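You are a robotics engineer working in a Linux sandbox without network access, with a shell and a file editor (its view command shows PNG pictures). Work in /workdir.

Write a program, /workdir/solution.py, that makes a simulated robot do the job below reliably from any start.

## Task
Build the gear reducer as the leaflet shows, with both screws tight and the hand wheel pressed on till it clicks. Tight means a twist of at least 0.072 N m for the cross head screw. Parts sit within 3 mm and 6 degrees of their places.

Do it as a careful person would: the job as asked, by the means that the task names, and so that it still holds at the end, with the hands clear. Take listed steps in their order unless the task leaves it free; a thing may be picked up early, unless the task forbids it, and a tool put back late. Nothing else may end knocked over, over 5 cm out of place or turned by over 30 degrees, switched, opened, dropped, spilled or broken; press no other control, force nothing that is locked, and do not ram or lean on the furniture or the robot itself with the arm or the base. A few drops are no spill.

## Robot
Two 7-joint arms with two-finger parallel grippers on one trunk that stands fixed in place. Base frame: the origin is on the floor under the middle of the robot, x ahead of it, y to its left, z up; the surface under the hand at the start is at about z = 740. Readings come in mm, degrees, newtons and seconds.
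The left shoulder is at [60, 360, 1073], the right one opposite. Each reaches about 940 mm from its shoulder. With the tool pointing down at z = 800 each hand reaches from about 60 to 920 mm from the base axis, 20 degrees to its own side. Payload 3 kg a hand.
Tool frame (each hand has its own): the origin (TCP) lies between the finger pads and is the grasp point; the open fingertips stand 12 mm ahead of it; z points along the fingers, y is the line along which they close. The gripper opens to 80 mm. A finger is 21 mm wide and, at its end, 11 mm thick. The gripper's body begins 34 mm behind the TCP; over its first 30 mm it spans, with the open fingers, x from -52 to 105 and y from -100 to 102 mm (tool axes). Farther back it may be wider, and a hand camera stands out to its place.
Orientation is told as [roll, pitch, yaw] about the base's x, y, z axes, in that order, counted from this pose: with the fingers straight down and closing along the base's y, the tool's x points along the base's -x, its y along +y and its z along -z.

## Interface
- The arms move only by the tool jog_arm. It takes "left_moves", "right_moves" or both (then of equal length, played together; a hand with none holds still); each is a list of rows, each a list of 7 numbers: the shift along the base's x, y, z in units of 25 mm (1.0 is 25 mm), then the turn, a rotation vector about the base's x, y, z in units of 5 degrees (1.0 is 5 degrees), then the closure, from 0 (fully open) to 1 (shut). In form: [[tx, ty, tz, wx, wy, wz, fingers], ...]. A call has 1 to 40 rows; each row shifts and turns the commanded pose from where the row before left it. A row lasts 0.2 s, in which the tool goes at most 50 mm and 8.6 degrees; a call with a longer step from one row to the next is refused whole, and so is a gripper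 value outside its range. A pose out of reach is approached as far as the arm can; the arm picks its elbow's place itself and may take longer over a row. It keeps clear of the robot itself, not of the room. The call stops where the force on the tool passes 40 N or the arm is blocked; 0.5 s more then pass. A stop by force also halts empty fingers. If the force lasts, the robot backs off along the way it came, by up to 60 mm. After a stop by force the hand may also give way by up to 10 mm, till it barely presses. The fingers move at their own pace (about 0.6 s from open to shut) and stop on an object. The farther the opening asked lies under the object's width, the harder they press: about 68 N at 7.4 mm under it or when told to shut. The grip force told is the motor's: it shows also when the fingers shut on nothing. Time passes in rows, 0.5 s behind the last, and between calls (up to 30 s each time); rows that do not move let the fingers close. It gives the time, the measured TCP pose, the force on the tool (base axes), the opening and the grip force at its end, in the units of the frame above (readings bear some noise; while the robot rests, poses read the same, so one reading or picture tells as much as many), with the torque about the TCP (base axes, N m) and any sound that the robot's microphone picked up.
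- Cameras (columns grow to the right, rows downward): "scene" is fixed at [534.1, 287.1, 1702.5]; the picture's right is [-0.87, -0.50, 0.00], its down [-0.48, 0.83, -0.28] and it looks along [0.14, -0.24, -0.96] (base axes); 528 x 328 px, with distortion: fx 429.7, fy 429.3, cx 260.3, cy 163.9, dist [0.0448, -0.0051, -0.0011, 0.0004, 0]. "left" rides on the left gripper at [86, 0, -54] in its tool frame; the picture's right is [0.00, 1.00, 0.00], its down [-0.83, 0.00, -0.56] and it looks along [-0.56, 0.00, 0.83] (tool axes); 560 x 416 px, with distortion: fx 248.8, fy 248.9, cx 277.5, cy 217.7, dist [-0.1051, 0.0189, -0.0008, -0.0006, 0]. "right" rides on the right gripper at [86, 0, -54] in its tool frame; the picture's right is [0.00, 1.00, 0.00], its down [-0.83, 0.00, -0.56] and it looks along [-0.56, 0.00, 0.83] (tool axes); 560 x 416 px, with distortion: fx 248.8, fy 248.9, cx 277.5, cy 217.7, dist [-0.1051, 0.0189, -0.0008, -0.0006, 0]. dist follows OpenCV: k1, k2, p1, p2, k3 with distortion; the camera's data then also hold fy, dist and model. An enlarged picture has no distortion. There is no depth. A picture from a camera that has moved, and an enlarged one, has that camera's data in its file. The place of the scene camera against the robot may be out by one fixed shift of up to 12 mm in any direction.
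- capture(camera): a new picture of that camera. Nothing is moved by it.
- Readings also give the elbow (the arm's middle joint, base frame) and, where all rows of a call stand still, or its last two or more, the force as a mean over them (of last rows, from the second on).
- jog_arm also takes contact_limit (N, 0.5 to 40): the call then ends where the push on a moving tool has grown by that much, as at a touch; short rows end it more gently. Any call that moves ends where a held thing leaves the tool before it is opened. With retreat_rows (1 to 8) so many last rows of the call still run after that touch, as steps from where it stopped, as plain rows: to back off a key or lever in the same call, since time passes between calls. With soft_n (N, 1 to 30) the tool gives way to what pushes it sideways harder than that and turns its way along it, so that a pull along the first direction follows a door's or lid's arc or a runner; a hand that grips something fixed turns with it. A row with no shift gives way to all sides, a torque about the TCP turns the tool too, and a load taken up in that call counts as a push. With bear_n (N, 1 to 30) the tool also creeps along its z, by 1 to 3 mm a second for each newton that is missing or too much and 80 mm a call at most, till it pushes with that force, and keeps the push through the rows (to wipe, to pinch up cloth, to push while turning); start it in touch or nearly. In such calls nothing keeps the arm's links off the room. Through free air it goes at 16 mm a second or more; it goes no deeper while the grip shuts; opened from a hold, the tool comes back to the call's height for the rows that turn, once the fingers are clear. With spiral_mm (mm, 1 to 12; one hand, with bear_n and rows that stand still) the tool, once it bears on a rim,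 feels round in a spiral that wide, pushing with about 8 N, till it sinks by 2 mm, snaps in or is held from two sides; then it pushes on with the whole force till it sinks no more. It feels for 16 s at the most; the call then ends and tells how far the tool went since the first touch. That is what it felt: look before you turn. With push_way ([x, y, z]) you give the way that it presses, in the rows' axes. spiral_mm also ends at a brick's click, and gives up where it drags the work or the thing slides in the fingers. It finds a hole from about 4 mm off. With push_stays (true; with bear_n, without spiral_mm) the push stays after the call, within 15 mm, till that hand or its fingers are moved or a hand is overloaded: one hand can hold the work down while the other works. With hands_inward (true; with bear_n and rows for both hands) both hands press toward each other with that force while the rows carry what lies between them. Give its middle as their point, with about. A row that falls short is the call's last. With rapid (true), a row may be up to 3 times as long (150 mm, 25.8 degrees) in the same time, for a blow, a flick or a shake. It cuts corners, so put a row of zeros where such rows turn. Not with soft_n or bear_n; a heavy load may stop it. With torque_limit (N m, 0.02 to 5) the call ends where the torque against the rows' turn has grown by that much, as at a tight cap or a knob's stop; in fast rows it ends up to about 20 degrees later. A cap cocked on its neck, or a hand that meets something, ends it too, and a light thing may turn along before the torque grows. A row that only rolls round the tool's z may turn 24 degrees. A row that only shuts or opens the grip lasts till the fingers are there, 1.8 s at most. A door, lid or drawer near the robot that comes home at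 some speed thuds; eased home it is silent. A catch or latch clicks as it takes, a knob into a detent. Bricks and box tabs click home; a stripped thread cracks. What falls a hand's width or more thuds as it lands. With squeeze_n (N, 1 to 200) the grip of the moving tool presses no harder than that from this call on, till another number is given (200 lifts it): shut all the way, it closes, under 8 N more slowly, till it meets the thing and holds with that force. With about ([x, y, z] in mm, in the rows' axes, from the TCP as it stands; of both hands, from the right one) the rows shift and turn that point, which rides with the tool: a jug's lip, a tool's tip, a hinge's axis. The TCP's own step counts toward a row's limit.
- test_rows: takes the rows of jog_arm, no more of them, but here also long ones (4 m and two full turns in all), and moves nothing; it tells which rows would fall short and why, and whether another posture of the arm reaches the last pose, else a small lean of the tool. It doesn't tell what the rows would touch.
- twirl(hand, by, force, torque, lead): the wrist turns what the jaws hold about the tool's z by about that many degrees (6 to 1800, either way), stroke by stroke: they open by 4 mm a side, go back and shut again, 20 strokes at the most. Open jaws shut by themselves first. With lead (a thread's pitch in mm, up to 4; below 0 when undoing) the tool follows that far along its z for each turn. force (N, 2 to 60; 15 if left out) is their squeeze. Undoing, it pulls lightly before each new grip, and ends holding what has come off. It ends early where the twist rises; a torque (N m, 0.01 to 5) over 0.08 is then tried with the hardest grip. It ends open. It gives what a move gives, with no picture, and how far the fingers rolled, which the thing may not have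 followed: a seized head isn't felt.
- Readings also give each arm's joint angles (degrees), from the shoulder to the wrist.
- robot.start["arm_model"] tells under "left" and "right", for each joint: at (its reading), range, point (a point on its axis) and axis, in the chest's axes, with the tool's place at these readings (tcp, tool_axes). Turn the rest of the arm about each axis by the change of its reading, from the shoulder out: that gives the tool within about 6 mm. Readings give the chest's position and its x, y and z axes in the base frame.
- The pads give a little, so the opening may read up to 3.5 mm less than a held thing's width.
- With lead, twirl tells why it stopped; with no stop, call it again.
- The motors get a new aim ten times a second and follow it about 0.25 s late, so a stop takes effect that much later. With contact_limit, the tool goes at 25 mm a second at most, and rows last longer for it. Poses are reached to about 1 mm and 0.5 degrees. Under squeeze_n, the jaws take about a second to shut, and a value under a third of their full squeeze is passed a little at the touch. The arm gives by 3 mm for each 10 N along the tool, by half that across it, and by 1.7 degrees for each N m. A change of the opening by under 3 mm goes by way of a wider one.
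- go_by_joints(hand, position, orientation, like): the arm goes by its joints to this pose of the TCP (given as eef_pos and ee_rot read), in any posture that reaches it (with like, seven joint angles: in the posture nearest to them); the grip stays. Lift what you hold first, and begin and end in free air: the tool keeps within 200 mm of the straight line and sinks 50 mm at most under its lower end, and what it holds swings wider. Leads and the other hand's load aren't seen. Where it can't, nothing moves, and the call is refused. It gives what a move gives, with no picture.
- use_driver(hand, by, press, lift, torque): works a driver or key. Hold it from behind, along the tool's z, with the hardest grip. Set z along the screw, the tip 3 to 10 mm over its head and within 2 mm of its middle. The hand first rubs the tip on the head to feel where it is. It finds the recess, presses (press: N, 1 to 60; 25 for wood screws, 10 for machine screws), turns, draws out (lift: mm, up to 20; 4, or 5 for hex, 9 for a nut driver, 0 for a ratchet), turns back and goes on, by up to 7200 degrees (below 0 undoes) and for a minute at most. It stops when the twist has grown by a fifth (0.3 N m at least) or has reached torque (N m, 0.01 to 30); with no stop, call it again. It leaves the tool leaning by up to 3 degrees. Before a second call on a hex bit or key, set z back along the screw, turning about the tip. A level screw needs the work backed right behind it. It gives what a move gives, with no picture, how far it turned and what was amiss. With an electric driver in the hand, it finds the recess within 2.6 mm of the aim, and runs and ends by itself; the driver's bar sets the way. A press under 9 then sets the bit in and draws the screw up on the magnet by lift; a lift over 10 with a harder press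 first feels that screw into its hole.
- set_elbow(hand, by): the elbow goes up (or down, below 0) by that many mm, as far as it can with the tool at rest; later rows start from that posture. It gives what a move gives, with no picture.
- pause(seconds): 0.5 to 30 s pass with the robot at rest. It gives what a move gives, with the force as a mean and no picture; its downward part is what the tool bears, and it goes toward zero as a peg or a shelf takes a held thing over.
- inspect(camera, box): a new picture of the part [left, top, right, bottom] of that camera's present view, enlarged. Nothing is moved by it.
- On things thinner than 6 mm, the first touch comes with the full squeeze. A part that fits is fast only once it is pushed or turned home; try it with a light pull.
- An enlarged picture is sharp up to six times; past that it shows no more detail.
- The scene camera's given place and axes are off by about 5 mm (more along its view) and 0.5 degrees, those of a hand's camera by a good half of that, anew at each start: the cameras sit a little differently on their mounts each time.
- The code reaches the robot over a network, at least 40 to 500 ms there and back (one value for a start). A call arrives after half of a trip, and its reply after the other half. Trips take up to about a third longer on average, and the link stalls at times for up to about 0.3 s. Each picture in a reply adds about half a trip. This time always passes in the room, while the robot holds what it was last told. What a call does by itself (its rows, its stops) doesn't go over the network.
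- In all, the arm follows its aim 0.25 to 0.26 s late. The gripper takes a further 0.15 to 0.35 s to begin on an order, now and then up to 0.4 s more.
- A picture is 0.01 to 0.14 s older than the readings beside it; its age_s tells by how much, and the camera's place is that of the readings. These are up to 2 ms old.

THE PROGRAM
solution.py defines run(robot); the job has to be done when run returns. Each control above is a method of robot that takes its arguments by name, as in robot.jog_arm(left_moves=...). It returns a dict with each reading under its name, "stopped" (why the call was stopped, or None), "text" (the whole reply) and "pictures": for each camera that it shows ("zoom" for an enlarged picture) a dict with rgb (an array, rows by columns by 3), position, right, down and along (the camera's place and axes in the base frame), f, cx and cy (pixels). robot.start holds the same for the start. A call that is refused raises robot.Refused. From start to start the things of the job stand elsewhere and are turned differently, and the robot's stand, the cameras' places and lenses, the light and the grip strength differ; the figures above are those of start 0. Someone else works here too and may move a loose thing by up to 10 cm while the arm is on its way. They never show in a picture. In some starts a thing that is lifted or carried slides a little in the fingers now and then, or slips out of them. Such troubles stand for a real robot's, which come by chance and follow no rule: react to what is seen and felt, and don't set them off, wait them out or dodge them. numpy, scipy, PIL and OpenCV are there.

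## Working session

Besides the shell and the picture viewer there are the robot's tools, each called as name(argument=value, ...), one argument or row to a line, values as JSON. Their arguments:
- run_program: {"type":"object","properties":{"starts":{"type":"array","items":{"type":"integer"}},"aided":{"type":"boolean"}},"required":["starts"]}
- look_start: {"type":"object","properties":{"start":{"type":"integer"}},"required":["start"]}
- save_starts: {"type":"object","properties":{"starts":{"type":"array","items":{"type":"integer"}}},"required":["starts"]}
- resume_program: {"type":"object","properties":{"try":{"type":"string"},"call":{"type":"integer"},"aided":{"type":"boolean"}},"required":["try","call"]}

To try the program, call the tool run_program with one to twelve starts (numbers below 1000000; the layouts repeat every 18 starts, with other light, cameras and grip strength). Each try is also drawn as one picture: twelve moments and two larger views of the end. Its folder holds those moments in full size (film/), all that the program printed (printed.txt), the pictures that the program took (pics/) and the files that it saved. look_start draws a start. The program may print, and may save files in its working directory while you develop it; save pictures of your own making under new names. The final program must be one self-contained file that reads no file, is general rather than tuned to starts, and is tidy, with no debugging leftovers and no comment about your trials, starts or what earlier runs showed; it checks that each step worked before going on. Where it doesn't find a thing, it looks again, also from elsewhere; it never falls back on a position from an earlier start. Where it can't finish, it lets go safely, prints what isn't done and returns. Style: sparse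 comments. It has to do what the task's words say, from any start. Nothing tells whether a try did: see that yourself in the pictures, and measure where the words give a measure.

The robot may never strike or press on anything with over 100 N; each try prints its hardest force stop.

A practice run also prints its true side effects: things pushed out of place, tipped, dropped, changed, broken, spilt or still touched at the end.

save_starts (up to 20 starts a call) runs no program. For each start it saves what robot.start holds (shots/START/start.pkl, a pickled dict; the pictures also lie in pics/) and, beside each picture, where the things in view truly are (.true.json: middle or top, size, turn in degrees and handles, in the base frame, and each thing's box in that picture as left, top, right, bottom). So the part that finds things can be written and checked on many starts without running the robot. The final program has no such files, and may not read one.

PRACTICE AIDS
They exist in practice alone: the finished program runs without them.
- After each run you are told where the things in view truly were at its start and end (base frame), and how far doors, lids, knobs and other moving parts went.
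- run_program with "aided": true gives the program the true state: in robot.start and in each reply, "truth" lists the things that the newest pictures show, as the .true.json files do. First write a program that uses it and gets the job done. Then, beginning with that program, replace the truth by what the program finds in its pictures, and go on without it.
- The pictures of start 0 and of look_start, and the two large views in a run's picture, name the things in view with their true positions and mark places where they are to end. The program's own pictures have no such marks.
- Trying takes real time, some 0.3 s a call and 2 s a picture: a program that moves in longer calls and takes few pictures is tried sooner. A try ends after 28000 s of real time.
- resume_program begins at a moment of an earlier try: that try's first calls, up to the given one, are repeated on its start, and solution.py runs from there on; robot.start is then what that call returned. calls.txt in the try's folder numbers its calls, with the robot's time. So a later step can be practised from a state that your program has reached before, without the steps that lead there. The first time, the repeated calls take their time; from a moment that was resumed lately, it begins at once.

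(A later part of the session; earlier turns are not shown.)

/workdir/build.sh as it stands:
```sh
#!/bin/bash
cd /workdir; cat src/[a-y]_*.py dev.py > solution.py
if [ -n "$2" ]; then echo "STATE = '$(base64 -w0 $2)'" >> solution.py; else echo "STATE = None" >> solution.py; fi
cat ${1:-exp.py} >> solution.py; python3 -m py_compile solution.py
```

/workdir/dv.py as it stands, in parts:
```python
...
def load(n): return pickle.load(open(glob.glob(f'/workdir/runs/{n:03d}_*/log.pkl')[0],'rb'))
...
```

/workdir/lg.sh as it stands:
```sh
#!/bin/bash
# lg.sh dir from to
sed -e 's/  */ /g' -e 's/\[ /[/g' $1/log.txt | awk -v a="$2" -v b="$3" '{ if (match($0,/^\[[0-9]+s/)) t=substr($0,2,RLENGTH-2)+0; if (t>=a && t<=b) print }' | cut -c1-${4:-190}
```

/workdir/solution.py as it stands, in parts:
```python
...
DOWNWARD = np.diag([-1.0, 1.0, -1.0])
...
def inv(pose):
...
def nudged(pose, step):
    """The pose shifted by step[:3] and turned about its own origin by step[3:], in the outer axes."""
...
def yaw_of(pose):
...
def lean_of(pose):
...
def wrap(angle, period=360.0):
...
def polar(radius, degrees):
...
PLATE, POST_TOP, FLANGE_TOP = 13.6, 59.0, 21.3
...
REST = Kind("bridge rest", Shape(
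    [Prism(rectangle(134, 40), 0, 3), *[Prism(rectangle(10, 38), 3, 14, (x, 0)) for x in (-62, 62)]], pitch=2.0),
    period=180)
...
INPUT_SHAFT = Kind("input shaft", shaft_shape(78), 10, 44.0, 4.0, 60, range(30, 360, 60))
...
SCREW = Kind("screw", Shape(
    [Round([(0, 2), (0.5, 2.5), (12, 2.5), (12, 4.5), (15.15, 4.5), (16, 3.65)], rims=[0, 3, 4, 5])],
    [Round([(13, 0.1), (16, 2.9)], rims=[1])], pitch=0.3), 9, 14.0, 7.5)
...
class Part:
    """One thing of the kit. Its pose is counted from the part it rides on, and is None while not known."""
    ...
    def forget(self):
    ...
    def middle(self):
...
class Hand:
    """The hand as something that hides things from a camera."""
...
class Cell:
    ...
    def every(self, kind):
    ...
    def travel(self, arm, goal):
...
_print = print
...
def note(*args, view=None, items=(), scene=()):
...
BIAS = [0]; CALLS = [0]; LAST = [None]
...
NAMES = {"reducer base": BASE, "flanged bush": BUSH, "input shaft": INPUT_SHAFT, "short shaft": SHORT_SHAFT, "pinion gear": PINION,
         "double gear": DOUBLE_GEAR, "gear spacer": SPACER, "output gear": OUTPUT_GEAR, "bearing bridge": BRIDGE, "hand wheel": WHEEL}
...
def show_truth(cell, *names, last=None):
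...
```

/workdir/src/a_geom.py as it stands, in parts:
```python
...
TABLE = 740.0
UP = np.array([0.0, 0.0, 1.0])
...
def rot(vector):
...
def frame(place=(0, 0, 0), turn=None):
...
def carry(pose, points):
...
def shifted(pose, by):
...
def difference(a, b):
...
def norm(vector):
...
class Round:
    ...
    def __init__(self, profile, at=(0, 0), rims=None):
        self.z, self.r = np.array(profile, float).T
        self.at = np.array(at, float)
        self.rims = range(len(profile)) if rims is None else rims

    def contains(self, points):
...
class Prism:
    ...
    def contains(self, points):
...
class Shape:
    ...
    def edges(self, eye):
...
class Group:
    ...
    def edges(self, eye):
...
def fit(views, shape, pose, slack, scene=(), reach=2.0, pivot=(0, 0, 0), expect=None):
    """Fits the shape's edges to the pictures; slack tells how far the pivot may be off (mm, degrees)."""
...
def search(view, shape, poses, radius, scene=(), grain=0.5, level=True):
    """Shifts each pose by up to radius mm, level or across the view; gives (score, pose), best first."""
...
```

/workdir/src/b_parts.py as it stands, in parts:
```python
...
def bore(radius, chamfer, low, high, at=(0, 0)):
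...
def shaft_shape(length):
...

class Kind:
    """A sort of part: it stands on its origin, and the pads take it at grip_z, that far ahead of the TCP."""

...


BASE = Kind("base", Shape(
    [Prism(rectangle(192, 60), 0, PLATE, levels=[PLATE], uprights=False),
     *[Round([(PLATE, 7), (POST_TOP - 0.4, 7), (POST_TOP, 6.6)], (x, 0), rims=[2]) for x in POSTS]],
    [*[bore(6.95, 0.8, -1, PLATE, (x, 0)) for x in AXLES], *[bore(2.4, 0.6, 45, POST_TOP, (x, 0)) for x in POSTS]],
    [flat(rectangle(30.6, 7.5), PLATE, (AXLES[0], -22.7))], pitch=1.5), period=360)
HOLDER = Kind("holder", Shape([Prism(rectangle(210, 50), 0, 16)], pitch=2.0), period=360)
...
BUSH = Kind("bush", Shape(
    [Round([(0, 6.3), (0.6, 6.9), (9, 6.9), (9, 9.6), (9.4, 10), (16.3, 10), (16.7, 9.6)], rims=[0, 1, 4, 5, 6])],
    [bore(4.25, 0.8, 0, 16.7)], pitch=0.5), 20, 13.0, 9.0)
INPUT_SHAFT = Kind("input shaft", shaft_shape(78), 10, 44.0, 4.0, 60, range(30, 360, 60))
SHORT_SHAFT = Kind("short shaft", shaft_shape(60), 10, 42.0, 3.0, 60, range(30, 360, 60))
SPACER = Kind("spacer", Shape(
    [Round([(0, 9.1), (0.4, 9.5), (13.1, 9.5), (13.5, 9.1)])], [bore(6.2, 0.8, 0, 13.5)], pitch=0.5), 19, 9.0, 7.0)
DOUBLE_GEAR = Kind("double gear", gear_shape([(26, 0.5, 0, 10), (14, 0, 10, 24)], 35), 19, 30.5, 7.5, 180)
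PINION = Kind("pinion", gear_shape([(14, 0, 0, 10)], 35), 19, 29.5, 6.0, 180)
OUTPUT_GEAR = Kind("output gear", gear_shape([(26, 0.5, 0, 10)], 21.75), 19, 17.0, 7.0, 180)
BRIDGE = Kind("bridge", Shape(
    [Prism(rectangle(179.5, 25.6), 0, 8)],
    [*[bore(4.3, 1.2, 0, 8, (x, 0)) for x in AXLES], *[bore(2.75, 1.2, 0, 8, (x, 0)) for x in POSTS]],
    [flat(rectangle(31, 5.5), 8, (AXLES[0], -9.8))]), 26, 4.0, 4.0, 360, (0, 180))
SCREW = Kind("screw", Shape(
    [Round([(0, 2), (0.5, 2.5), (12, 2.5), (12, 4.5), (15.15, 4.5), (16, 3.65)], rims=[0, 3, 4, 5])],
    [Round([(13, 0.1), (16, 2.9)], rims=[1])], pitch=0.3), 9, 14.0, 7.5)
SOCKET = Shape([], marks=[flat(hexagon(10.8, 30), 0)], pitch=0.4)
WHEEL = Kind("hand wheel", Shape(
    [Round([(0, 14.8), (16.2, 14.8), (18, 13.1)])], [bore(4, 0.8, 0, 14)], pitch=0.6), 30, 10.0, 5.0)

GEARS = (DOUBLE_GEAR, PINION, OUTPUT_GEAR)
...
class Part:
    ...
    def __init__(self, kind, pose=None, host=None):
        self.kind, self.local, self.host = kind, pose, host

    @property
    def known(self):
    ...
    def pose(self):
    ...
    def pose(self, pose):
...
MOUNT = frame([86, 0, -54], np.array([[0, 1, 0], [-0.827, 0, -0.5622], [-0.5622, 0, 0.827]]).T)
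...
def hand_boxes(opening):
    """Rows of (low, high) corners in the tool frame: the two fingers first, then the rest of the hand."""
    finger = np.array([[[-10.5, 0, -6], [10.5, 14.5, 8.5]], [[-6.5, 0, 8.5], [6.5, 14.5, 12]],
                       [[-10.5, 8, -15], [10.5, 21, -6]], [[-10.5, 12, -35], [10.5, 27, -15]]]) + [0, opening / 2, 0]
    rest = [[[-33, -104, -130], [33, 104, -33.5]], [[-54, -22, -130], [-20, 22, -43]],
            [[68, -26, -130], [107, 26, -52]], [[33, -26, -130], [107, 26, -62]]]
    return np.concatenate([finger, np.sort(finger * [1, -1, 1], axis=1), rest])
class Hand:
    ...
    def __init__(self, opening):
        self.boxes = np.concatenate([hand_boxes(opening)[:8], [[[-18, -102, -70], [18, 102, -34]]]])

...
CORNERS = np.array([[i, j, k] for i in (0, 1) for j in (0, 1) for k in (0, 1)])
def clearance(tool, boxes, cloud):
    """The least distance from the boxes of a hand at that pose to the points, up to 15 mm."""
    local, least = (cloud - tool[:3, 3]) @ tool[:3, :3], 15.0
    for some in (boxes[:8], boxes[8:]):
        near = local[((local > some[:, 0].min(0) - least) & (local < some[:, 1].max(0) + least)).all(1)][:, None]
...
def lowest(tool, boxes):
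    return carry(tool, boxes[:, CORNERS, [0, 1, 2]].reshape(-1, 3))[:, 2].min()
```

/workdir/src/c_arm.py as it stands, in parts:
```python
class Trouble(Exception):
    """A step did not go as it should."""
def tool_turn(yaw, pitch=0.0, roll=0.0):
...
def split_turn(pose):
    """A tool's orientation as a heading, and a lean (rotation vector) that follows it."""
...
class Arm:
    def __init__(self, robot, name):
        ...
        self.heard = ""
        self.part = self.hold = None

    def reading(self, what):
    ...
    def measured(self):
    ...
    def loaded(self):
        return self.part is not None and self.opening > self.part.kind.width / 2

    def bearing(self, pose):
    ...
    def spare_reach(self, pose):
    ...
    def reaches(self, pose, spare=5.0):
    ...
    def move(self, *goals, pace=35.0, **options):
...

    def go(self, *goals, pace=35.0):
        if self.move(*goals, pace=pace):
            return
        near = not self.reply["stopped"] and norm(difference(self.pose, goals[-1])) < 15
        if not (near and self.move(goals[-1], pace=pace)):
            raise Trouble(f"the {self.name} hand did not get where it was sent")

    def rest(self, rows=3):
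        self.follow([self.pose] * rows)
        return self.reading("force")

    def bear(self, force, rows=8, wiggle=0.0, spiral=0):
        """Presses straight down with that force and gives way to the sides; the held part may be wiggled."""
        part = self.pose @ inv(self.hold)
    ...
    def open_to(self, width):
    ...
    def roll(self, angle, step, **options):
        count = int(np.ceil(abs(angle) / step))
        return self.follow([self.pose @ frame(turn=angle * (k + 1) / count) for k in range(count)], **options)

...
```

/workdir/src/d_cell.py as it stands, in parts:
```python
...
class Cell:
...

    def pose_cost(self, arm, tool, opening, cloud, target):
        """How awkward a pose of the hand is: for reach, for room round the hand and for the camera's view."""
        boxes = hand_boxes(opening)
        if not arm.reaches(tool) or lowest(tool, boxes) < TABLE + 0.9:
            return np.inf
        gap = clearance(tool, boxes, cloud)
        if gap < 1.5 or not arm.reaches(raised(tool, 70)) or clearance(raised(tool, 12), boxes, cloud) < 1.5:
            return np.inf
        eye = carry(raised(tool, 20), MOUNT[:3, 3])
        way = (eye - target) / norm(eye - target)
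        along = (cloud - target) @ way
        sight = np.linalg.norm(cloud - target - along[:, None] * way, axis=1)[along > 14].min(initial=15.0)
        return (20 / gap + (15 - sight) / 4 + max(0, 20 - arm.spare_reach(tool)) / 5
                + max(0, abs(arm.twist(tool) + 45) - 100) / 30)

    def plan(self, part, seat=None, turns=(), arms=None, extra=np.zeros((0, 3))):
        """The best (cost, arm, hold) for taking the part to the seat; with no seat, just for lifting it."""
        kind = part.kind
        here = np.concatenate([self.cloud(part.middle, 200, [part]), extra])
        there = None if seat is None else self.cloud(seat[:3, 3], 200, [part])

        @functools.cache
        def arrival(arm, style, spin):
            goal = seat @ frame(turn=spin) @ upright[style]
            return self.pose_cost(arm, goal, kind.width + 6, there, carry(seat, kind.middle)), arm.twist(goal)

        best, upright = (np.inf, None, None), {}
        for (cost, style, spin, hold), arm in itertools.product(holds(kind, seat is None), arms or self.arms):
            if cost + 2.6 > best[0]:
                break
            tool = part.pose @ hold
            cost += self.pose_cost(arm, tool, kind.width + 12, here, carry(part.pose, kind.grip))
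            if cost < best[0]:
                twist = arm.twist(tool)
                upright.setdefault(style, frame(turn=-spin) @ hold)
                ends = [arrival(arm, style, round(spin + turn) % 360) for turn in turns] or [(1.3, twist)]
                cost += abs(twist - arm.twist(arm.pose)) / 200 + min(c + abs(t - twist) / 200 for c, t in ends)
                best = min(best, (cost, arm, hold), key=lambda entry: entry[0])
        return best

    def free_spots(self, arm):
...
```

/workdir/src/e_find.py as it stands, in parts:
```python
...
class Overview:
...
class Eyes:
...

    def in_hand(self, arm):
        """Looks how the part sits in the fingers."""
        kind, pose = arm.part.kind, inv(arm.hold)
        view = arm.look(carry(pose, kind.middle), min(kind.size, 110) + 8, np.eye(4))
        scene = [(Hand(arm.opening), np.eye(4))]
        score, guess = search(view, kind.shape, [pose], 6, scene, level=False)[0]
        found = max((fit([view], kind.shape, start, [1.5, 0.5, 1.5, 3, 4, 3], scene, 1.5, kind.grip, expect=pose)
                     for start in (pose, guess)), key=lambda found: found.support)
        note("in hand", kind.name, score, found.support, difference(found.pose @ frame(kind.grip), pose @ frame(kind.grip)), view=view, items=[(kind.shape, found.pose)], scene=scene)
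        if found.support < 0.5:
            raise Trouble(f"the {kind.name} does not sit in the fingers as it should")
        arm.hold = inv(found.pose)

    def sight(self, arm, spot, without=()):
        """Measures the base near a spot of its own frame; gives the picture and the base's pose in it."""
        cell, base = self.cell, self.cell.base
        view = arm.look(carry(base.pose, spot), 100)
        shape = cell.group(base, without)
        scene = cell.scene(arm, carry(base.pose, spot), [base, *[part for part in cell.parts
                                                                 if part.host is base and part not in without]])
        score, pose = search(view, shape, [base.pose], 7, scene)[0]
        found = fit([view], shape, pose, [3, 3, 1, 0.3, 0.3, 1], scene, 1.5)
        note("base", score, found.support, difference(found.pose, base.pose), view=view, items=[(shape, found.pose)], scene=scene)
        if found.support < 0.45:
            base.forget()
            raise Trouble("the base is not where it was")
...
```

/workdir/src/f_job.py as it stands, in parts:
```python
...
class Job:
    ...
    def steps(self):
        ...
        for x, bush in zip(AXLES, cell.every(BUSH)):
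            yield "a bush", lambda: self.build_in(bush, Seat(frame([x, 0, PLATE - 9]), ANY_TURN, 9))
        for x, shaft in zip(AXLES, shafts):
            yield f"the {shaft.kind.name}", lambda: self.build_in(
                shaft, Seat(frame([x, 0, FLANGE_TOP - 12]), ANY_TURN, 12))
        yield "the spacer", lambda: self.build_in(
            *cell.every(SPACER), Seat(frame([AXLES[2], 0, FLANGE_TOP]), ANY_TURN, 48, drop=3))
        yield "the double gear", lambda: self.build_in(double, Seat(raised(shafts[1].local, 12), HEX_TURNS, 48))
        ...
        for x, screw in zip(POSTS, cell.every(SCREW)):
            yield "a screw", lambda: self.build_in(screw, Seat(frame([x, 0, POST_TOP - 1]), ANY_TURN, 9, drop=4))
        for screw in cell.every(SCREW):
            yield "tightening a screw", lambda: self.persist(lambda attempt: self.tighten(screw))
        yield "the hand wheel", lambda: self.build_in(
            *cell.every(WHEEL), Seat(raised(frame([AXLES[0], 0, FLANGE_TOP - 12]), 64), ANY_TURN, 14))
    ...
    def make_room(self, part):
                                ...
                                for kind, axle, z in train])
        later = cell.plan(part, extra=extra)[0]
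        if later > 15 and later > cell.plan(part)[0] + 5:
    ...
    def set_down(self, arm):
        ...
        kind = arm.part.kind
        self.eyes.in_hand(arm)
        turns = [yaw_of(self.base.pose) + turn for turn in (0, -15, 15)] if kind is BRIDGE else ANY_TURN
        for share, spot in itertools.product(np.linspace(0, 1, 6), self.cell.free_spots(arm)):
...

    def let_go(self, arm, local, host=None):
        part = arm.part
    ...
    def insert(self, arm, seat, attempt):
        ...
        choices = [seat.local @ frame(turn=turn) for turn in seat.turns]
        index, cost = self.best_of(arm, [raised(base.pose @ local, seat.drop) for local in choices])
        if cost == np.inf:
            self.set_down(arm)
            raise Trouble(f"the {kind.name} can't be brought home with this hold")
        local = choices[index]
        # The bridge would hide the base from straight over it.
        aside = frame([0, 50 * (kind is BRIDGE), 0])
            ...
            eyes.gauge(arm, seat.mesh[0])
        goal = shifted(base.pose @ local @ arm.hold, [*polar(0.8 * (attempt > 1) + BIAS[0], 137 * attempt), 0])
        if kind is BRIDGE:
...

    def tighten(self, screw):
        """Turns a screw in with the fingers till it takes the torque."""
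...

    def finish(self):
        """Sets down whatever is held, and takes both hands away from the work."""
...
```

```bash
cd /workdir; python3 - <<'E'
p='src/b_parts.py'; s=open(p).read()
i=s.index('class Kind:'); j=s.index('BASE = Kind(')
s=s[:i]+'''class Grip:
    """A place on a part's axis for the pads: its height, its width, and how far ahead of the TCP it best lies."""

    def __init__(self, height, width, ahead):
        self.point, self.width, self.ahead = np.array([0.0, 0.0, height]), width, ahead


class Kind:
    """A sort of part. It stands on its origin, looks the same after a turn by the period, and can rest at
    the given tilts. Its first grip is the usual one; with flats, the pads only fit at those turns."""

    def __init__(self, name, shape, grips=(), rests=(0,), period=0, flats=None):
        self.name, self.shape, self.rests, self.period = name, shape, rests, period
        self.grips, self.spins = [Grip(*grip) for grip in grips], flats or range(0, 360, 10)
        points = np.concatenate([shape.edges(np.array(eye))[0] for eye in ([900, 0, 0], [0, 900, 0])])
        self.height, self.radius = points[:, 2].max(), np.hypot(*points[:, :2].T).max()
        across = np.arange(-self.radius, self.radius, 2.5)
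        levels = {z for body in shape.bodies for z in (body.low + 0.01, body.high - 0.01)}
        faces = np.array(list(itertools.product(across, across, levels)))
        points = np.concatenate([points, faces[shape.contains(faces) & (faces[:, 2] > (0 if grips else 1))]])
        self.cloud = points[np.unique(np.rint(points / 2.2), axis=0, return_index=True)[1]]
        self.middle = np.array([0.0, 0.0, self.height / 2])
        self.size = np.hypot(2 * self.radius, self.height)
        self.seen_at = 14.0 if period == 360 else self.height / 2
        self.turns = [0] if period in (0, 360) else np.arange(0, period, 3.0 if period > 60 else 6.0)


'''+s[j:]
s=s.replace("[bore(4.25, 0.8, 0, 16.7)], pitch=0.5), 20, 13.0, 9.0)","[bore(4.25, 0.8, 0, 16.7)], pitch=0.5), [(13, 20, 9), (4.5, 13.8, 9)], (0, 71, 90, 180))")
s=s.replace('''INPUT_SHAFT = Kind("input shaft", shaft_shape(78), 10, 44.0, 4.0, 60, range(30, 360, 60))
SHORT_SHAFT = Kind("short shaft", shaft_shape(60), 10, 42.0, 3.0, 60, range(30, 360, 60))''',
'''INPUT_SHAFT = Kind("input shaft", shaft_shape(78), [(44, 10, 4), (62, 8, 6)], [90], 60, range(30, 360, 30))
SHORT_SHAFT = Kind("short shaft", shaft_shape(60), [(42, 10, 3), (55, 8, 8)], [90], 60, range(30, 360, 30))'''.replace("range(30, 360, 30)","range(30, 360, 60)"))
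s=s.replace("[bore(6.2, 0.8, 0, 13.5)], pitch=0.5), 19, 9.0, 7.0)","[bore(6.2, 0.8, 0, 13.5)], pitch=0.5),\n    [(9, 19, 7)], (0, 90))")
s=s.replace("35), 19, 30.5, 7.5, 180)","35),\n                   [(30.5, 19, 7.5), (17, 31.5, 7), (5, 55.5, 7)], (0, 90, 127, 180), 180)")
s=s.replace("35), 19, 29.5, 6.0, 180)","35), [(29.5, 19, 6), (20, 19, 6), (5, 31.5, 7)],\n              (0, 90, 105, 180), 180)")
s=s.replace("21.75), 19, 17.0, 7.0, 180)","21.75), [(17, 19, 7), (5, 55.5, 7)],\n                   (0, 90, 148, 180), 180)")
s=s.replace("-9.8))]), 26, 4.0, 4.0, 360, (0, 180))","-9.8))]), [(4, 26, 4)], (0, 180), 360, (0, 180))")
s=s.replace("pitch=0.3), 9, 14.0, 7.5)","pitch=0.3), [(14, 9, 9.5)], (80, 180))")
s=s.replace("pitch=0.6), 30, 10.0, 5.0)","pitch=0.6),\n    [(10, 30, 5)], (0, 90, 180))")
s=s.replace('''    finger = np.array([[[-10.5, 0, -6], [10.5, 14.5, 8.5]], [[-6.5, 0, 8.5], [6.5, 14.5, 12]],
                       [[-10.5, 8, -15], [10.5, 21, -6]], [[-10.5, 12, -35], [10.5, 27, -15]]]) + [0, opening / 2, 0]
    rest = [[[-33, -104, -130], [33, 104, -33.5]], [[-54, -22, -130], [-20, 22, -43]],
            [[68, -26, -130], [107, 26, -52]], [[33, -26, -130], [107, 26, -62]]]''',
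'''    finger = np.array([[[-10.5, 0, -6], [10.5, 14.5, 12]], [[-10.5, 8, -15], [10.5, 21, -6]],
                       [[-10.5, 12, -35], [10.5, 27, -15]]]) + [0, opening / 2, 0]
    rest = [[[-33, -104, -130], [33, 104, -33.5]], [[-53, -22, -130], [-20, 22, -43.5]],
            [[68, -26, -130], [102, 26, -52]], [[33, -26, -130], [107, 26, -62]]]''')
s=s.replace('''        self.boxes = np.concatenate([hand_boxes(opening)[:8], [[[-18, -102, -70], [18, 102, -34]]]])''',
'''        self.boxes = np.concatenate([hand_boxes(opening)[:6], [[[-18, -102, -70], [18, 102, -34]]]])
        self.boxes[[0, 3], 1, 2] = 10''')
s=s.replace("(boxes[:8], boxes[8:])","(boxes[:6], boxes[6:])")
s=s.replace('''    return carry(tool, boxes[:, CORNERS, [0, 1, 2]].reshape(-1, 3))[:, 2].min()''',
'''    return (tool[..., 2, :3] @ boxes[:, CORNERS, [0, 1, 2]].reshape(-1, 3).T).min(-1) + tool[..., 2, 3]''')
s=s.replace('''        self.kind, self.local, self.host = kind, pose, host
''','''        self.kind, self.local, self.host = kind, pose, host
        self.handy = False
''')
open(p,'w').write(s)

p='src/a_geom.py'; s=open(p).read()
s=s.replace('''        self.at = np.array(at, float)
        self.rims =''','''        self.at, self.low, self.high = np.array(at, float), self.z[0], self.z[-1]
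        self.rims =''')
open(p,'w').write(s)

p='src/c_arm.py'; s=open(p).read()
s=s.replace("self.part = self.hold = None","self.part = self.hold = self.grip = None")
s=s.replace("self.opening > self.part.kind.width / 2","self.opening > self.grip.width / 2")
s=s.replace('''    def go(self, *goals, pace=35.0):
        if self.move(*goals, pace=pace):
            return
        near = not self.reply["stopped"] and norm(difference(self.pose, goals[-1])) < 15
        if not (near and self.move(goals[-1], pace=pace)):
            raise Trouble(f"the {self.name} hand did not get where it was sent")
''','''    def go(self, *goals, pace=35.0):
        """A move through free air."""
        arrived = self.move(*goals, pace=pace)
        if not (arrived or self.reply["stopped"]) and norm(difference(self.pose, goals[-1])) < 15:
            arrived = self.move(goals[-1], pace=pace)
        if self.part is not None and not self.loaded:
            raise Trouble(f"the {self.part.kind.name} slipped out of the fingers")
        if norm(self.reading("force")) > 4.5 and norm(self.rest()) > 4.5:
            self.move(shifted(self.pose, 25 * UP), pace=10)
            raise Trouble(f"the {self.name} hand met something")
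        if not arrived:
            raise Trouble(f"the {self.name} hand did not get where it was sent")
''')
open(p,'w').write(s)

p='src/d_cell.py'; s=open(p).read()
i=s.index('    def pose_cost(')
s=s[:i]+'''    def pose_cost(self, arm, tool, opening, cloud, target):
        """How awkward a pose of the hand is: for reach, for room round the hand and for the camera's view."""
        boxes = hand_boxes(opening)
        floor = lowest(tool, boxes) - 0.8
        if floor < TABLE or not (arm.reaches(tool) and arm.reaches(raised(tool, 70))):
            return np.inf
        cloud = cloud[cloud[:, 2] > floor]
        gap = clearance(tool, boxes, cloud)
        if gap < 1.5 or min(clearance(raised(tool, lift), boxes, cloud) for lift in (12, 28)) < 1.5:
            return np.inf
        eye = carry(raised(tool, 20), MOUNT[:3, 3])
        way = (eye - target) / norm(eye - target)
        along = (cloud - target) @ way
        sight = np.linalg.norm(cloud - target - along[:, None] * way, axis=1)[along > 14].min(initial=15.0)
        return (20 / gap + (15 - sight) / 4 + max(0, 20 - arm.spare_reach(tool)) / 5
                + max(0, abs(arm.twist(tool) + 45) - 100) / 30)

    def plan(self, part, seat=None, turns=(), arms=None, extra=np.zeros((0, 3))):
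        """The best (cost, arm, hold, grip) for taking the part to the seat; with no seat, for setting it down."""
        kind = part.kind
        here = np.concatenate([self.cloud(part.middle, 200, [part]), extra])
        there = None if seat is None else self.cloud(seat[:3, 3], 200, [part])
        grips, penalties, pitches, styles = hold_styles(kind, seat is None)
        tools = part.pose @ np.array([frame(turn=spin) for spin in kind.spins])[:, None] @ styles
        leans = np.abs(np.degrees(np.arcsin(np.clip(tools[..., 2, :2], -1, 1))))
        costs = penalties + leans[..., 1] / 1.5 + np.maximum(leans[..., 0], abs(pitches) * (seat is not None)) / 3
        costs[(tools[..., 2, 2] > -0.45) | (lowest(tools, hand_boxes(20)) < TABLE + 0.8)] = np.inf

        @functools.cache
        def arrival(arm, style, spin):
            goal = seat @ frame(turn=spin) @ styles[style]
            return self.pose_cost(arm, goal, grips[style].width + 6, there, carry(seat, kind.middle)), arm.twist(goal)

        best = (np.inf, None, None, None)
        order = zip(*np.unravel_index(np.argsort(costs, axis=None, kind="stable"), costs.shape))
        for (index, style), arm in itertools.product(order, arms or self.arms):
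            cost, tool, grip, spin = costs[index, style], tools[index, style], grips[style], kind.spins[index]
            if cost + 2.6 >= best[0]:
                break
            cost += self.pose_cost(arm, tool, grip.width + 12, here, carry(part.pose, grip.point))
            if cost + 1.3 < best[0]:
                twist = arm.twist(tool)
                ends = [arrival(arm, style, (spin + turn) % 360) for turn in turns] or [(1.3, twist)]
                cost += abs(twist - arm.twist(arm.pose)) / 200 + min(c + abs(t - twist) / 200 for c, t in ends)
                best = min(best, (cost, arm, frame(turn=spin) @ styles[style], grip), key=lambda entry: entry[0])
        return best

    def room(self):
        """Tells for points how far they lie from anything but bare table."""
        cloud = self.cloud(np.array([750.0, 0, TABLE]), 700)
        tree = cKDTree(np.concatenate([cloud[:, :2], GRID[self.floor_plan <= 0]]))
        return lambda points: tree.query(points[..., :2])[0]

    def free_spots(self, arm, room):
        """Bare places of the table for setting the held part down, the handiest first."""
        points = GRID[::5, ::5].reshape(-1, 2)
        merit = (np.minimum(room(points), 80) - np.abs(points[:, 0] - 660) / 4
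                 - np.linalg.norm(points - arm.pose[:2, 3], axis=1) / 12)
        spots = []
        for point in points[np.argsort(-merit)[:250]]:
            if all(norm(point - spot) > 35 for spot in spots):
                spots.append(point)
        return [frame([*spot, TABLE]) for spot in spots[:14]]


@functools.cache
def hold_styles(kind, rough):
    """Ways to hold a part, but for the spin about its axis: grips, penalties, pitches and tool poses in the
    part's frame. Rough ones only serve to set it down, and are the worse the less upright they can do so."""
    bridge = kind is BRIDGE
    rolls = [0] if not rough else range(-27, 28, 3) if bridge else range(-12, 13, 6)
    offsets = [0] if not bridge else range(-72, 73, 18) if rough else (0, 18, -18)
    pitches = range(-176, 177, 8) if rough else range(-56, 57, 8)
    found = []
    for grip in kind.grips if rough or 0 not in kind.rests else kind.grips[:1]:
        depths = sorted({grip.ahead, max(grip.ahead, 7.5), 9.5, 10.5})
        sides = [0] if bridge else (0, 4, -4, 7.5, -7.5)
        for pitch, roll, offset, ahead, side in itertools.product(pitches, rolls, offsets, depths, sides):
            if (roll and (side or ahead > 10 or abs(pitch) > 50)) or (side and not pitch):
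                continue
            penalty = abs(offset) / 8 + abs(side) / 3 + (ahead - grip.ahead) / 3 + 2 * (ahead > 10)
            penalty += 6 * (grip is not kind.grips[0])
            if rough and 0 in kind.rests:
                left = max(0, pitch - 50, -33 - pitch)
                penalty += left / 3 + 30 * (left > 22) + 30 * (left > 112)
            turn = rot([roll, 0, 0]) @ tool_turn(0, pitch)
            tool = frame(grip.point + [offset, 0, 0] - turn @ [side, 0, ahead], turn)
            if clearance(frame(turn=kind.spins[0]) @ tool, hand_boxes(grip.width + 5), kind.cloud) > 0.5:
                found.append((grip, penalty, pitch, tool))
    grips, *columns = zip(*found)
    return grips, *map(np.array, columns)
'''
open(p,'w').write(s)

p='src/e_find.py'; s=open(p).read()
s=s.replace('''[1.5, 0.5, 1.5, 3, 4, 3], scene, 1.5, kind.grip, expect=pose)''','''[1.5, 0.5, 1.5, 3, 4, 3], scene, 1.5, arm.grip.point, expect=pose)''')
s=s.replace("difference(found.pose @ frame(kind.grip), pose @ frame(kind.grip))","difference(found.pose @ frame(arm.grip.point), pose @ frame(arm.grip.point))")
s=s.replace("score, pose = search(view, shape, [base.pose], 7, scene)[0]","score, pose = search(view, shape, [raised(base.pose, height) for height in (0, -3, 3)], 7, scene)[0]")
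s=s.replace('''fit([view], shape, pose, [3, 3, 1, 0.3, 0.3, 1], scene, 1.5)''','''fit([view], shape, pose, [3, 3, 1, 0.3, 0.3, 1], scene, 1.5, expect=base.pose)''')
open(p,'w').write(s)
E
grep -n "kind.width\|kind.grip\|free_spots" src/*.py
```

```text
src/d_cell.py:136:    def free_spots(self, arm, room):
src/d_cell.py:157:    for grip in kind.grips if rough or 0 not in kind.rests else kind.grips[:1]:
src/d_cell.py:164:            penalty += 6 * (grip is not kind.grips[0])
src/f_job.py:123:            arm.closure = 1 - (kind.width + 12) / 80
src/f_job.py:135:        if not -4.5 < arm.opening - kind.width < 3:
src/f_job.py:136:            arm.open_to(max(arm.opening, kind.width) + 8)
src/f_job.py:147:        costs = [self.cell.pose_cost(arm, goal @ arm.hold, kind.width + 6, cloud, carry(goal, kind.middle))
src/f_job.py:156:        for share, spot in itertools.product(np.linspace(0, 1, 6), self.cell.free_spots(arm)):
src/f_job.py:173:        arm.open_to(part.kind.width + 6)
```

```bash
cd /workdir; ./lg.sh runs/028_start6 660 2000 175 | grep -v "^ <.*> *$" | tail -62 | head -40
```

```text
[669s #328] stroke 7.40 [-0.11 0.16 -0.52 0.02 -0.02 119.98] [-0.91 1.26 0.52] -0.01 [0.07 0.02 0. ] [-0.3 -0.2 0.4]
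[670s #329] rest [-0.02 0.01 -0.01] [-0.1 0.8 0.7]
[684s #335] stroke 7.70 [0. 0. -0.5 0. 0. 120. ] [-0.91 0.06 0.92] -0.02 [0.1 -0.04 0.04] [-0.9 -1.9 0.4]
[686s #336] rest [0.06 -0.03 0.01] [-1.3 -2.3 0.3]
[699s #342] stroke 7.50 [0.1 0.07 -0.57 -0.01 0.01 119.94] [0.79 0.56 0.12] 0.03 [-0.04 -0.07 0. ] [0.2 0.9 -0.2]
[701s #343] rest [0.04 -0.04 0. ] [0.7 2.6 -0.1]
[714s #349] stroke 6.80 [-0.06 0.06 -0.41 -0.03 -0.01 119.98] [-0.51 0.46 1.42] 0.02 [0.06 0. -0.03] [-0.6 -0.9 0.7]
[716s #350] rest [0. -0.01 -0.03] [-0.3 -1.6 -0.1]
 <jog_arm #356> stopped in row 4 (left hand): the torque grew by the amount asked; the commanded pose is now the measured one
 at [650.7, 97.6, 819.9] [0.2, -0.1, 12.0] F [-0.6, 1.1, 0.5] T [0.02, -0.06, -0.04] 7.4
[727s #356] stroke 7.40 [-0.21 -0.34 -0.68 0.23 0.02 -39.08] [-0.21 -0.34 0.52] 0.02 [0.02 -0.06 -0.04] [-0.6 1.1 0.5]
[728s #357] rest [-0.02 0. 0. ] [-0.1 -0.1 -0.3]
 <jog_arm #363> stopped in row 6 (left hand): the torque grew by the amount asked; the commanded pose is now the measured one
 at [650.5, 97.0, 818.8] [-0.1, 0.0, 34.6] F [0.2, -0.2, -1.0] T [0.0, 0.0, 0.05] 7.4
[737s #363] stroke 6.50 [-0.41 -0.94 -1.78 -0.07 -0.07 -16.48] [-0.41 -0.94 -0.58] -0.04 [0. 0. 0.05] [0.2 -0.2 -1. ]
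[739s #364] rest [0.02 -0.07 0.05] [-0.4 0.1 -0.4]
[742s #367] n045 base 0.59 0.76 [-0.32 -0.51 -1.69 -0.1 -0.46 0.01]
[742s #367] n046 lift screw 0.59 0.86 0.00 [0.05 0.04 -0.2 -0.33 0.74 -0.14]
 truth reducer base [641.0, 18.0, 769.0] foot/top [740.0, 799.0] yaw -96.0 tilt 0
 truth cross head screw [650.0, 97.0, 803.0] foot/top [795.0, 811.0] yaw -167.0 tilt 0
[747s #369] n047 base 0.57 0.85 [1.09 0.24 1.38 0.15 -0.24 -0.02]
[761s #374] stroke 7.90 [0. 0. -0.5 0.03 -0.03 120. ] [0.14 1.1 0.55] -0.02 [0.03 -0.04 0.02] [1.4 2.2 -0.5]
[763s #375] rest [0.02 -0.01 -0.02] [0.7 1.3 0.3]
[776s #381] stroke 7.70 [0. 0. -0.5 0. 0. 120. ] [-0.26 -0.6 0.35] 0.02 [0.06 0. -0.01] [-0.4 -4.6 0.3]
[778s #382] rest [-0.02 0.01 0.03] [-0.6 -3. 0.2]
[792s #388] stroke 7.40 [-0.06 -0.04 -0.39 -0.02 0.01 119.97] [-0.46 -0.3 1.55] 0.00 [0.04 0. 0.03] [0.5 0.6 0.2]
[793s #389] rest [-0.01 -0.01 -0.03] [0.2 -0.1 -0.2]
[807s #395] stroke 7.60 [0. 0. -0.5 0. 0. 120. ] [0.54 -0.4 -0.05] 0.00 [0.03 0.04 0. ] [-0.7 -2.9 -0.2]
[808s #396] rest [-0.07 -0.04 -0.01] [-0.8 -3.5 -0.6]
[822s #402] stroke 7.60 [0. 0. -0.5 0. 0. 120. ] [0.84 -0.3 0.25] -0.02 [0.04 -0.02 0.05] [-0.1 -3.6 -0.8]
[824s #403] rest [-0.02 0. 0.01] [0.6 0.5 -0.2]
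[837s #409] stroke 7.10 [-0.07 -0.09 -0.36 -0.03 -0.03 119.94] [-0.56 -0.7 1.85] -0.01 [0.01 -0.01 0. ] [0.1 -0.8 1.3]
[839s #410] rest [0.02 -0.14 0. ] [0.3 -0.7 -0.3]
 <jog_arm #416> stopped in row 5 (left hand): the torque grew by the amount asked; the commanded pose is now the measured one
 at [632.9, -62.0, 818.6] [0.0, -0.2, -6.8] F [-0.4, -0.4, 0.5] T [-0.04, 0.07, 0.0] 7.2
[850s #416] stroke 7.30 [-0.16 -0.6 -1.35 0.06 -0.2 -45.47] [-0.16 -0.6 -0.15] -0.03 [-0.04 0.07 0. ] [-0.4 -0.4 0.5]
[852s #417] rest [-0.04 -0.01 -0.01] [-0.3 1.5 0.1]
 <jog_arm #423> stopped in row 15 (left hand): the torque grew by the amount asked; the commanded pose is now the measured one
 at [632.5, -61.0, 820.4] [0.2, 0.0, -15.7] F [-0.3, 1.3, -0.3] T [-0.03, 0.05, -0.01] 7.4
[864s #423] stroke 6.90 [-0.56 0.4 0.45 0.2 0.04 -54.37] [-0.56 0.4 1.65] 0.04 [-0.03 0.05 -0.01] [-0.3 1.3 -0.3]
```

```bash
cd /workdir; python3 - <<'E'
p='src/f_job.py'; s=open(p).read()
s=s.replace('''ANY_TURN, 9, drop=4))
        for screw in cell.every(SCREW):
            yield "tightening a screw", lambda: self.persist(lambda attempt: self.tighten(screw))
''','''ANY_TURN, 9))
        first, second = cell.every(SCREW)
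        yield "starting a screw", lambda: self.persist(lambda attempt: self.start_screw(first))
        for screw in (second, first):
            yield "tightening a screw", lambda: self.persist(lambda attempt: self.tighten(screw))
''')
i=s.index('        later = cell.plan(part, extra=extra)[0]'); j=s.index('    def let_go(')
s=s[:i]+'''        if not part.handy and cell.plan(part, extra=extra)[0] > 18:
            self.shift(part)

    def shift(self, part):
        arm = next((arm for arm in self.cell.arms if arm.part is part), None) or self.pick(part)
        self.set_down(arm)

    def fetch(self, part, seat):
        """Takes the part up; till a hold suits both ends of its way, it is set down handier and more upright."""
        for _ in range(5):
            goal = raised(self.base.pose @ seat.local, seat.drop)
            at_best = part.handy and (lean_of(part.pose) < 20 or 0 not in part.kind.rests)
            if self.cell.plan(part, goal, seat.turns)[0] < (np.inf if at_best else 25):
                return self.pick(part, goal, seat.turns)
            self.shift(part)
        raise Trouble(f"no hold brings the {part.kind.name} to its place")

    def pick(self, part, goal=None, turns=()):
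        cell, kind = self.cell, part.kind
        plan = cell.plan(part, goal, turns)
        if plan[1] is None:
            raise Trouble(f"there is no way to take the {kind.name}")
        for closely in (True, False):
            cost, arm, hold, grip = plan
            arm.closure = 1 - (grip.width + 12) / 80
            cell.travel(arm, raised(part.pose @ hold, 45))
            if closely:
                self.eyes.locate(arm, part)
                again = cell.plan(part, goal, turns, [arm])
                if again[1] is None:
                    raise Trouble(f"the {kind.name} is not as handy as it seemed")
                plan = again
        tool = part.pose @ hold
        note("pick", kind.name, arm.name, cost, split_turn(tool), arm.spare_reach(tool), carry(inv(hold), grip.point), grip.point[2])
        arm.go(raised(tool, 16), pace=20)
        if not arm.move(tool, pace=5, contact_limit=6):
            arm.move(raised(arm.pose, 30), pace=10)
            raise Trouble(f"the hand met something on its way to the {kind.name}")
        arm.shut(200)
        note("gripped", arm.opening, arm.reading("force"))
        if not -4.5 < arm.opening - grip.width < 3:
            arm.open_to(max(arm.opening, grip.width) + 8)
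            arm.move(raised(arm.pose, 30), pace=10)
            raise Trouble(f"the fingers missed the {kind.name}")
        part.forget()
        arm.part, arm.hold, arm.grip, part.handy = part, hold, grip, False
        arm.go(raised(arm.pose, 22), pace=10)
        return arm

    def costs(self, arm, goals):
        """How awkward it is for the hand to bring the held part to each of these poses."""
        cloud = self.cell.cloud(goals[0][:3, 3], 200)
        return np.array([self.cell.pose_cost(arm, goal @ arm.hold, arm.grip.width + 6, cloud, carry(goal, arm.part.kind.middle))
                         + abs(arm.twist(goal @ arm.hold) - arm.twist(arm.pose)) / 200 for goal in goals])

    def landing(self, arm):
        """A pose for the held part on a free place of the table, as upright as the hold allows."""
        kind, room = arm.part.kind, self.cell.room()
        spots = self.cell.free_spots(arm, room)
        lean = split_turn(arm.hold)[1]
        turns = yaw_of(self.base.pose) + np.arange(-45, 46, 15) if kind is BRIDGE else ANY_TURN
        for tilt in range(0, 181, 3):
            if min(abs(tilt - rest) - (24 if rest == 0 else 7) for rest in kind.rests) > 0:
                continue
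            turn = rot(-tilt * lean / max(norm(lean), 1e-9))
            resting = frame(-np.r_[(turn @ kind.middle)[:2], (kind.cloud @ turn[2]).min()], turn)
            for spot in spots:
                goals = [spot @ frame(turn=heading) @ resting for heading in turns]
                outward = polar(1, arm.bearing(spot))
                costs = self.costs(arm, goals) + [
                    12 * max(0, goal[:2, 2] @ outward) + max(0, 30 - room(carry(goal, kind.cloud[::9])).min())
                    + (kind is BRIDGE) * abs(wrap(yaw_of(goal) - yaw_of(self.base.pose))) / 15 for goal in goals]
                if costs.min() < 16:
                    note("set down", tilt, costs.min(), spot[:3, 3])
                    return goals[np.argmin(costs)]
        raise Trouble(f"there is no room to set the {kind.name} down")

    def set_down(self, arm):
        part = arm.part
        self.eyes.in_hand(arm)
        self.cell.travel(arm, raised(self.landing(arm) @ arm.hold, 8))
        for _ in range(5):
            if arm.bear(3) > 1.5:
                break
        landed = arm.pose @ inv(arm.hold)
        upright = lean_of(landed) < (30 if part.kind is BRIDGE else 10)
        self.let_go(arm, frame([*landed[:2, 3], TABLE], yaw_of(landed)) if upright else landed)
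        if not upright:
            self.eyes.examine(arm, part)
        part.handy = True

'''+s[j:]
s=s.replace("arm.open_to(part.kind.width + 6)","arm.open_to(arm.grip.width + 6)")
s=s.replace('''        index, cost = self.best_of(arm, [raised(base.pose @ local, seat.drop) for local in choices])
        if cost == np.inf:
            self.set_down(arm)
            raise Trouble(f"the {kind.name} can't be brought home with this hold")
        local = choices[index]
''','''        costs = self.costs(arm, [raised(base.pose @ local, seat.drop) for local in choices])
        if costs.min() == np.inf:
            self.set_down(arm)
            raise Trouble(f"the {kind.name} can't be brought home with this hold")
        local = choices[np.argmin(costs)]
''')
s=s.replace('''        eyes.in_hand(arm)
        eyes.sight(arm, local''','''        if not eyes.in_hand(arm):
            self.set_down(arm)
            raise Trouble(f"the {kind.name} does not sit in the fingers as it should")
        eyes.sight(arm, local''')
s=s.replace("polar(0.8 * (attempt > 1) + BIAS[0], 137 * attempt)","polar(0.8 * (attempt > 1), 137 * attempt)")
i=s.index('    def tighten('); j=s.index('    def finish(')
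s=s[:i]+'''    def start_screw(self, screw):
        """Turns a screw part of the way in, so that it holds the bridge but does not clamp it yet."""
        if self.turn_screw(screw, 4)[1] > 2.2:
            raise Trouble("the screw does not take its thread")

    def tighten(self, screw):
        tight, lift = self.turn_screw(screw, 10)
        if not tight or lift > 1.2:
            raise Trouble("the screw is not tight")

    def turn_screw(self, screw, strokes):
        """Turns a screw with the fingers; tells whether it took the torque, and how high it still stands."""
        cell, base = self.cell, self.base
        if not base.known:
            self.eyes.survey([base])
        screw.local = frame([screw.local[0, 3], 0, POST_TOP - 4])
        head = screw.local @ frame(12 * UP)
        arm = max(cell.arms, key=lambda arm: min(arm.spare_reach(frame(screw.middle, DOWNWARD)), 60) + arm.pose[0, 3] / 100)

        def tool(gap):
            place = raised(base.pose @ head, 12 + gap)
            return frame(place[:3, 3], tool_turn(arm.bearing(place) - 45 * arm.side + STROKE / 2))

        arm.closure = 1 - 15 / 80
        cell.travel(arm, tool(30))
        self.eyes.sight(arm, head[:3, 3], [screw])
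        arm.go(tool(8), pace=10)
        stops = 0
        try:
            for _ in range(strokes):
                arm.roll(-wrap(yaw_of(inv(tool(0)) @ arm.pose) - STROKE / 2) - STROKE / 2, 22)
                arm.move(tool(1.2), pace=2, contact_limit=4)
                arm.shut(35)
                start = arm.pose
                if not 5 < arm.opening < 11 or norm(arm.reading("force")) > 15:
                    raise Trouble("the fingers have no proper hold of the screw")
                arm.move(raised(arm.pose, -0.5))
                arm.roll(STROKE, 4 if stops else 8, torque_limit=SCREW_TORQUE)
                note("stroke", arm.opening, difference(arm.pose, start), difference(arm.measured(), tool(0))[:3], arm.reading("torque"), arm.reading("force"))
                stops = stops + 1 if "torque" in (arm.reply["stopped"] or "") else 0
                arm.open_to(15)
                if stops == 2:
                    break
        finally:
            arm.open_to(15)
            arm.move(raised(arm.pose, 6), raised(arm.pose, 35), pace=15)
        lift = self.eyes.lift_of(arm, screw, 6)
        show_truth(self.cell, "reducer base", "cross head screw", last=screw)
        if lift is None:
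            raise Trouble("the screw is not seen in its place")
        return stops == 2, lift

'''+s[j:]
open(p,'w').write(s)

p='src/c_arm.py'; s=open(p).read()
s=s.replace('''        count = int(np.ceil(abs(angle) / step))
''','''        count = int(np.ceil(abs(angle) / step - 0.02))
''')
open(p,'w').write(s)

p='src/e_find.py'; s=open(p).read()
i=s.index('    def in_hand('); j=s.index('    def sight(')
s=s[:i]+'''    def in_hand(self, arm):
        """Looks how the part sits in the fingers; tells whether it was made out."""
        kind, pose, pivot = arm.part.kind, inv(arm.hold), arm.grip.point
        view = arm.look(carry(pose, kind.middle), min(kind.size, 110) + 8, np.eye(4))
        scene = [(Hand(arm.opening), np.eye(4))]

        def fitted(start, expect):
            return fit([view], kind.shape, start, [1.5, 0.5, 1.5, 3, 4, 3], scene, 1.5, pivot, expect)

        score, guess = search(view, kind.shape, [pose], 6, scene, level=False)[0]
        found = max((fitted(start, pose) for start in (pose, guess)), key=lambda found: found.support)
        if found.support < 0.7:
            swung = [nudged(pose @ frame(pivot), np.array([0, 0, slide, 0, turn, 0])) @ frame(-pivot)
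                     for turn in range(-40, 41, 4) for slide in (0, 5)]
            guesses = search(view, kind.shape, swung, 7, scene, level=False)[:3]
            found = max([found, *[fitted(guess, guess) for _, guess in guesses]], key=lambda found: found.support)
        note("in hand", kind.name, score, found.support, difference(found.pose @ frame(arm.grip.point), pose @ frame(arm.grip.point)), view=view, items=[(kind.shape, found.pose)], scene=scene)
        if found.support >= 0.5:
            arm.hold = inv(found.pose)
        return found.support >= 0.5

    def examine(self, arm, part):
        part.pose = frame([*part.middle[:2], TABLE], yaw_of(part.pose))

'''+s[j:]
open(p,'w').write(s)
E
cat > t13.py <<'E'
from sv import *
import solution as M
from solution import *
import time
class FA:
    loaded=False; part=None
    def __init__(s,vd): s.v=mkview(M,vd); s.pose=vd['tool']; s.opening=vd['opening']
    def look(s,*a): return s.v
class R: start=pickle.load(open('/workdir/shots/0/start.pkl','rb')); Refused=KeyError
def setup(d,ks=(3,0)):
    job=Job(R); c=job.cell
    for t in d['truth']:
        K=NAMES.get(t['name']); P=frame([*t['centre'][:2],t['foot_top_z'][0]],t['yaw'])
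        if K is INPUT_SHAFT: c.holder.local=P@frame([86,0,-4])
        if K is BRIDGE: c.parts.append(Part(REST,raised(P,-14)))
        for p in c.every(K):
            if p.local is None: p.local=P; break
    for k in ks: job.eyes.chart(Overview(FA(d['views'][k])))
    return job
def rp(hold): return Rotation.from_matrix(hold[:3,:3]@DOWNWARD).as_euler("xyz",degrees=True)[:2].round()
def dry(job):
    c=job.cell; out=[]
    def pick(part,goal=None,turns=()):
        cost,arm,hold,grip=c.plan(part,goal,turns)
        if arm is None: raise Trouble(part.kind.name+' NONE')
        if cost>12 or goal is None: out.append(f'{"" if goal is not None else "SHIFT "}{part.kind.name} {cost:.0f}{arm.name[0]} rp{rp(hold)} pad{carry(inv(hold),grip.point)[[0,2]].round(1)} sp{arm.spare_reach(part.pose@hold):.0f}')
        arm.pose=part.pose@hold; part.forget(); arm.part,arm.hold,arm.grip=part,hold,grip
        return arm
    def set_down(arm):
        g=job.landing(arm); out.append(f'->{g[:2,3].round()} t{lean_of(g):.0f}')
        arm.part.local=frame([*g[:2,3],TABLE],yaw_of(g)); arm.part.handy=True; arm.part=None
    def build_in(part,seat):
        arm=job.fetch(part,seat); arm.part=None
        part.host,part.local=c.base,seat.local
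    job.pick=pick; job.set_down=set_down
    job.build_in=build_in; job.persist=lambda a:a(0); job.turn_screw=lambda s,n:(True,0); job.prepare=lambda:0
    try:
        for n,st in job.steps(): st()
    except Trouble as t: out.append('!!!! '+str(t))
    return out
if __name__=='__main__':
  M.note=lambda *a,**k:0
  for s,d in surveys():
    job=setup(d); t0=time.time()
    out=dry(job)
    M._print(s,s%18,f'{time.time()-t0:.0f}s','; '.join(out))
E
./build.sh exp0.py; time python3 t13.py; rm -f log.txt
```

```text
Still running in the background as job /tmp/bash_jobs.1000/6860da970933 (pid 5587).
```

```bash
cat /tmp/bash_jobs.1000/6860da970933/stdout | head; top -bn1 | head -12
```

```text
top - 10:33:04 up  4:18,  0 users,  load average: 1.12, 0.94, 0.79
Tasks: 75 total, 2 running, 72 sleep, 1 d-sleep, 0 stopped, 0 zombie
%Cpu(s): 39.1 us,  2.2 sy,  0.0 ni, 41.3 id,  2.2 wa,  0.0 hi,  0.0 si, 15.2 st 
MiB Mem :   3987.3 total,   3437.0 free,    525.2 used,    250.8 buff/cache     
MiB Swap:      0.0 total,      0.0 free,      0.0 used.   3462.1 avail Mem 

  PID USER      PR  NI    VIRT    RES    SHR S  %CPU  %MEM     TIME+ COMMAND
 5595 agent     20   0  533428 149568  48700 R  77.8   3.7   9:21.04 python3.13
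  440 root      20   0   21036  15316   5544 S   4.9   0.4   2:00.91 python3.13
    1 root      10 -10   68240  13700   9976 S   0.0   0.3   1:32.21 process_a+
    2 root      20   0       0      0      0 S   0.0   0.0   0:00.00 kthreadd
    3 root      20   0       0      0      0 S   0.0   0.0   0:00.00 pool_work+
```

```bash
kill -- -$(cat /tmp/bash_jobs.1000/6860da970933/pid); cd /workdir; cat > t19.py <<'E'
from t13 import *
import cProfile,pstats
M.note=lambda *a,**k:0
s,d=next(surveys()); job=setup(d); c=job.cell
for k in (BASE,HOLDER,BUSH,DOUBLE_GEAR,BRIDGE,WHEEL): M._print(k.name,len(k.cloud))
for k in (BUSH,DOUBLE_GEAR,BRIDGE):
  for r in (False,True):
    t=time.time(); h=hold_styles(k,r); M._print(k.name,r,len(h[0]),round(time.time()-t,2))
op=c.plan; n=[0]; pc=c.pose_cost
def pcc(*a): n[0]+=1; return pc(*a)
c.pose_cost=pcc
def plan(part,*a,**k):
    t=time.time(); n[0]=0; r=op(part,*a,**k); M._print(part.kind.name,len(a),round(r[0],1),n[0],round(time.time()-t,1),flush=True); return r
c.plan=plan
M._print(dry(job))
E
timeout 200 python3 t19.py
```

```text
base 2408
holder 2073
bush 224
double gear 1060
bridge 1912
hand wheel 344
bush False 213 0.22
bush True 927 1.36
double gear False 101 0.3
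double gear True 1361 6.32
bridge False 124 0.37
bridge True 5723 16.67
spacer 0 2.6 72 1.3
double gear 0 2.7 72 0.3
pinion 0 2.7 72 4.1
output gear 0 2.6 72 4.5
bridge 0 21.2 6728 1.0
bridge 2 21.2 6728 0.9
hand wheel 0 2.9 72 1.4
bush 2 20.9 12888 14.9
bush 2 20.9 12888 14.5
bush 2 10.6 4356 4.5
bush 2 10.6 4356 5.0
bush 2 5.0 216 0.5
bush 2 5.0 216 0.5
input shaft 2 3.1 48 0.6
input shaft 2 3.1 48 0.1
short shaft 2 6.5 240 0.9
short shaft 2 6.5 240 0.6
short shaft 2 2.8 48 0.1
short shaft 2 2.8 48 0.1
spacer 2 7.3 2592 9.3
spacer 2 7.3 2592 8.4
double gear 2 6.9 1188 1.8
double gear 2 6.9 1188 2.0
pinion 2 7.8 2808 5.9
pinion 2 7.8 2808 5.2
output gear 2 5.3 432 1.8
output gear 2 5.3 432 1.2
bridge 2 5.0 5 0.0
bridge 2 5.0 5 0.0
screw 2 2.7 108 0.4
screw 2 2.7 108 0.3
screw 2 2.7 108 0.3
screw 2 2.7 108 0.3
hand wheel 2 2.8 108 0.7
hand wheel 2 2.8 108 0.3
['SHIFT bridge 21r rp[-18.  -8.] pad[0.  9.5] sp12', '->[759. -80.] t9', 'bush 21l rp[  0. -24.] pad[ 7.5 10.5] sp16']
```

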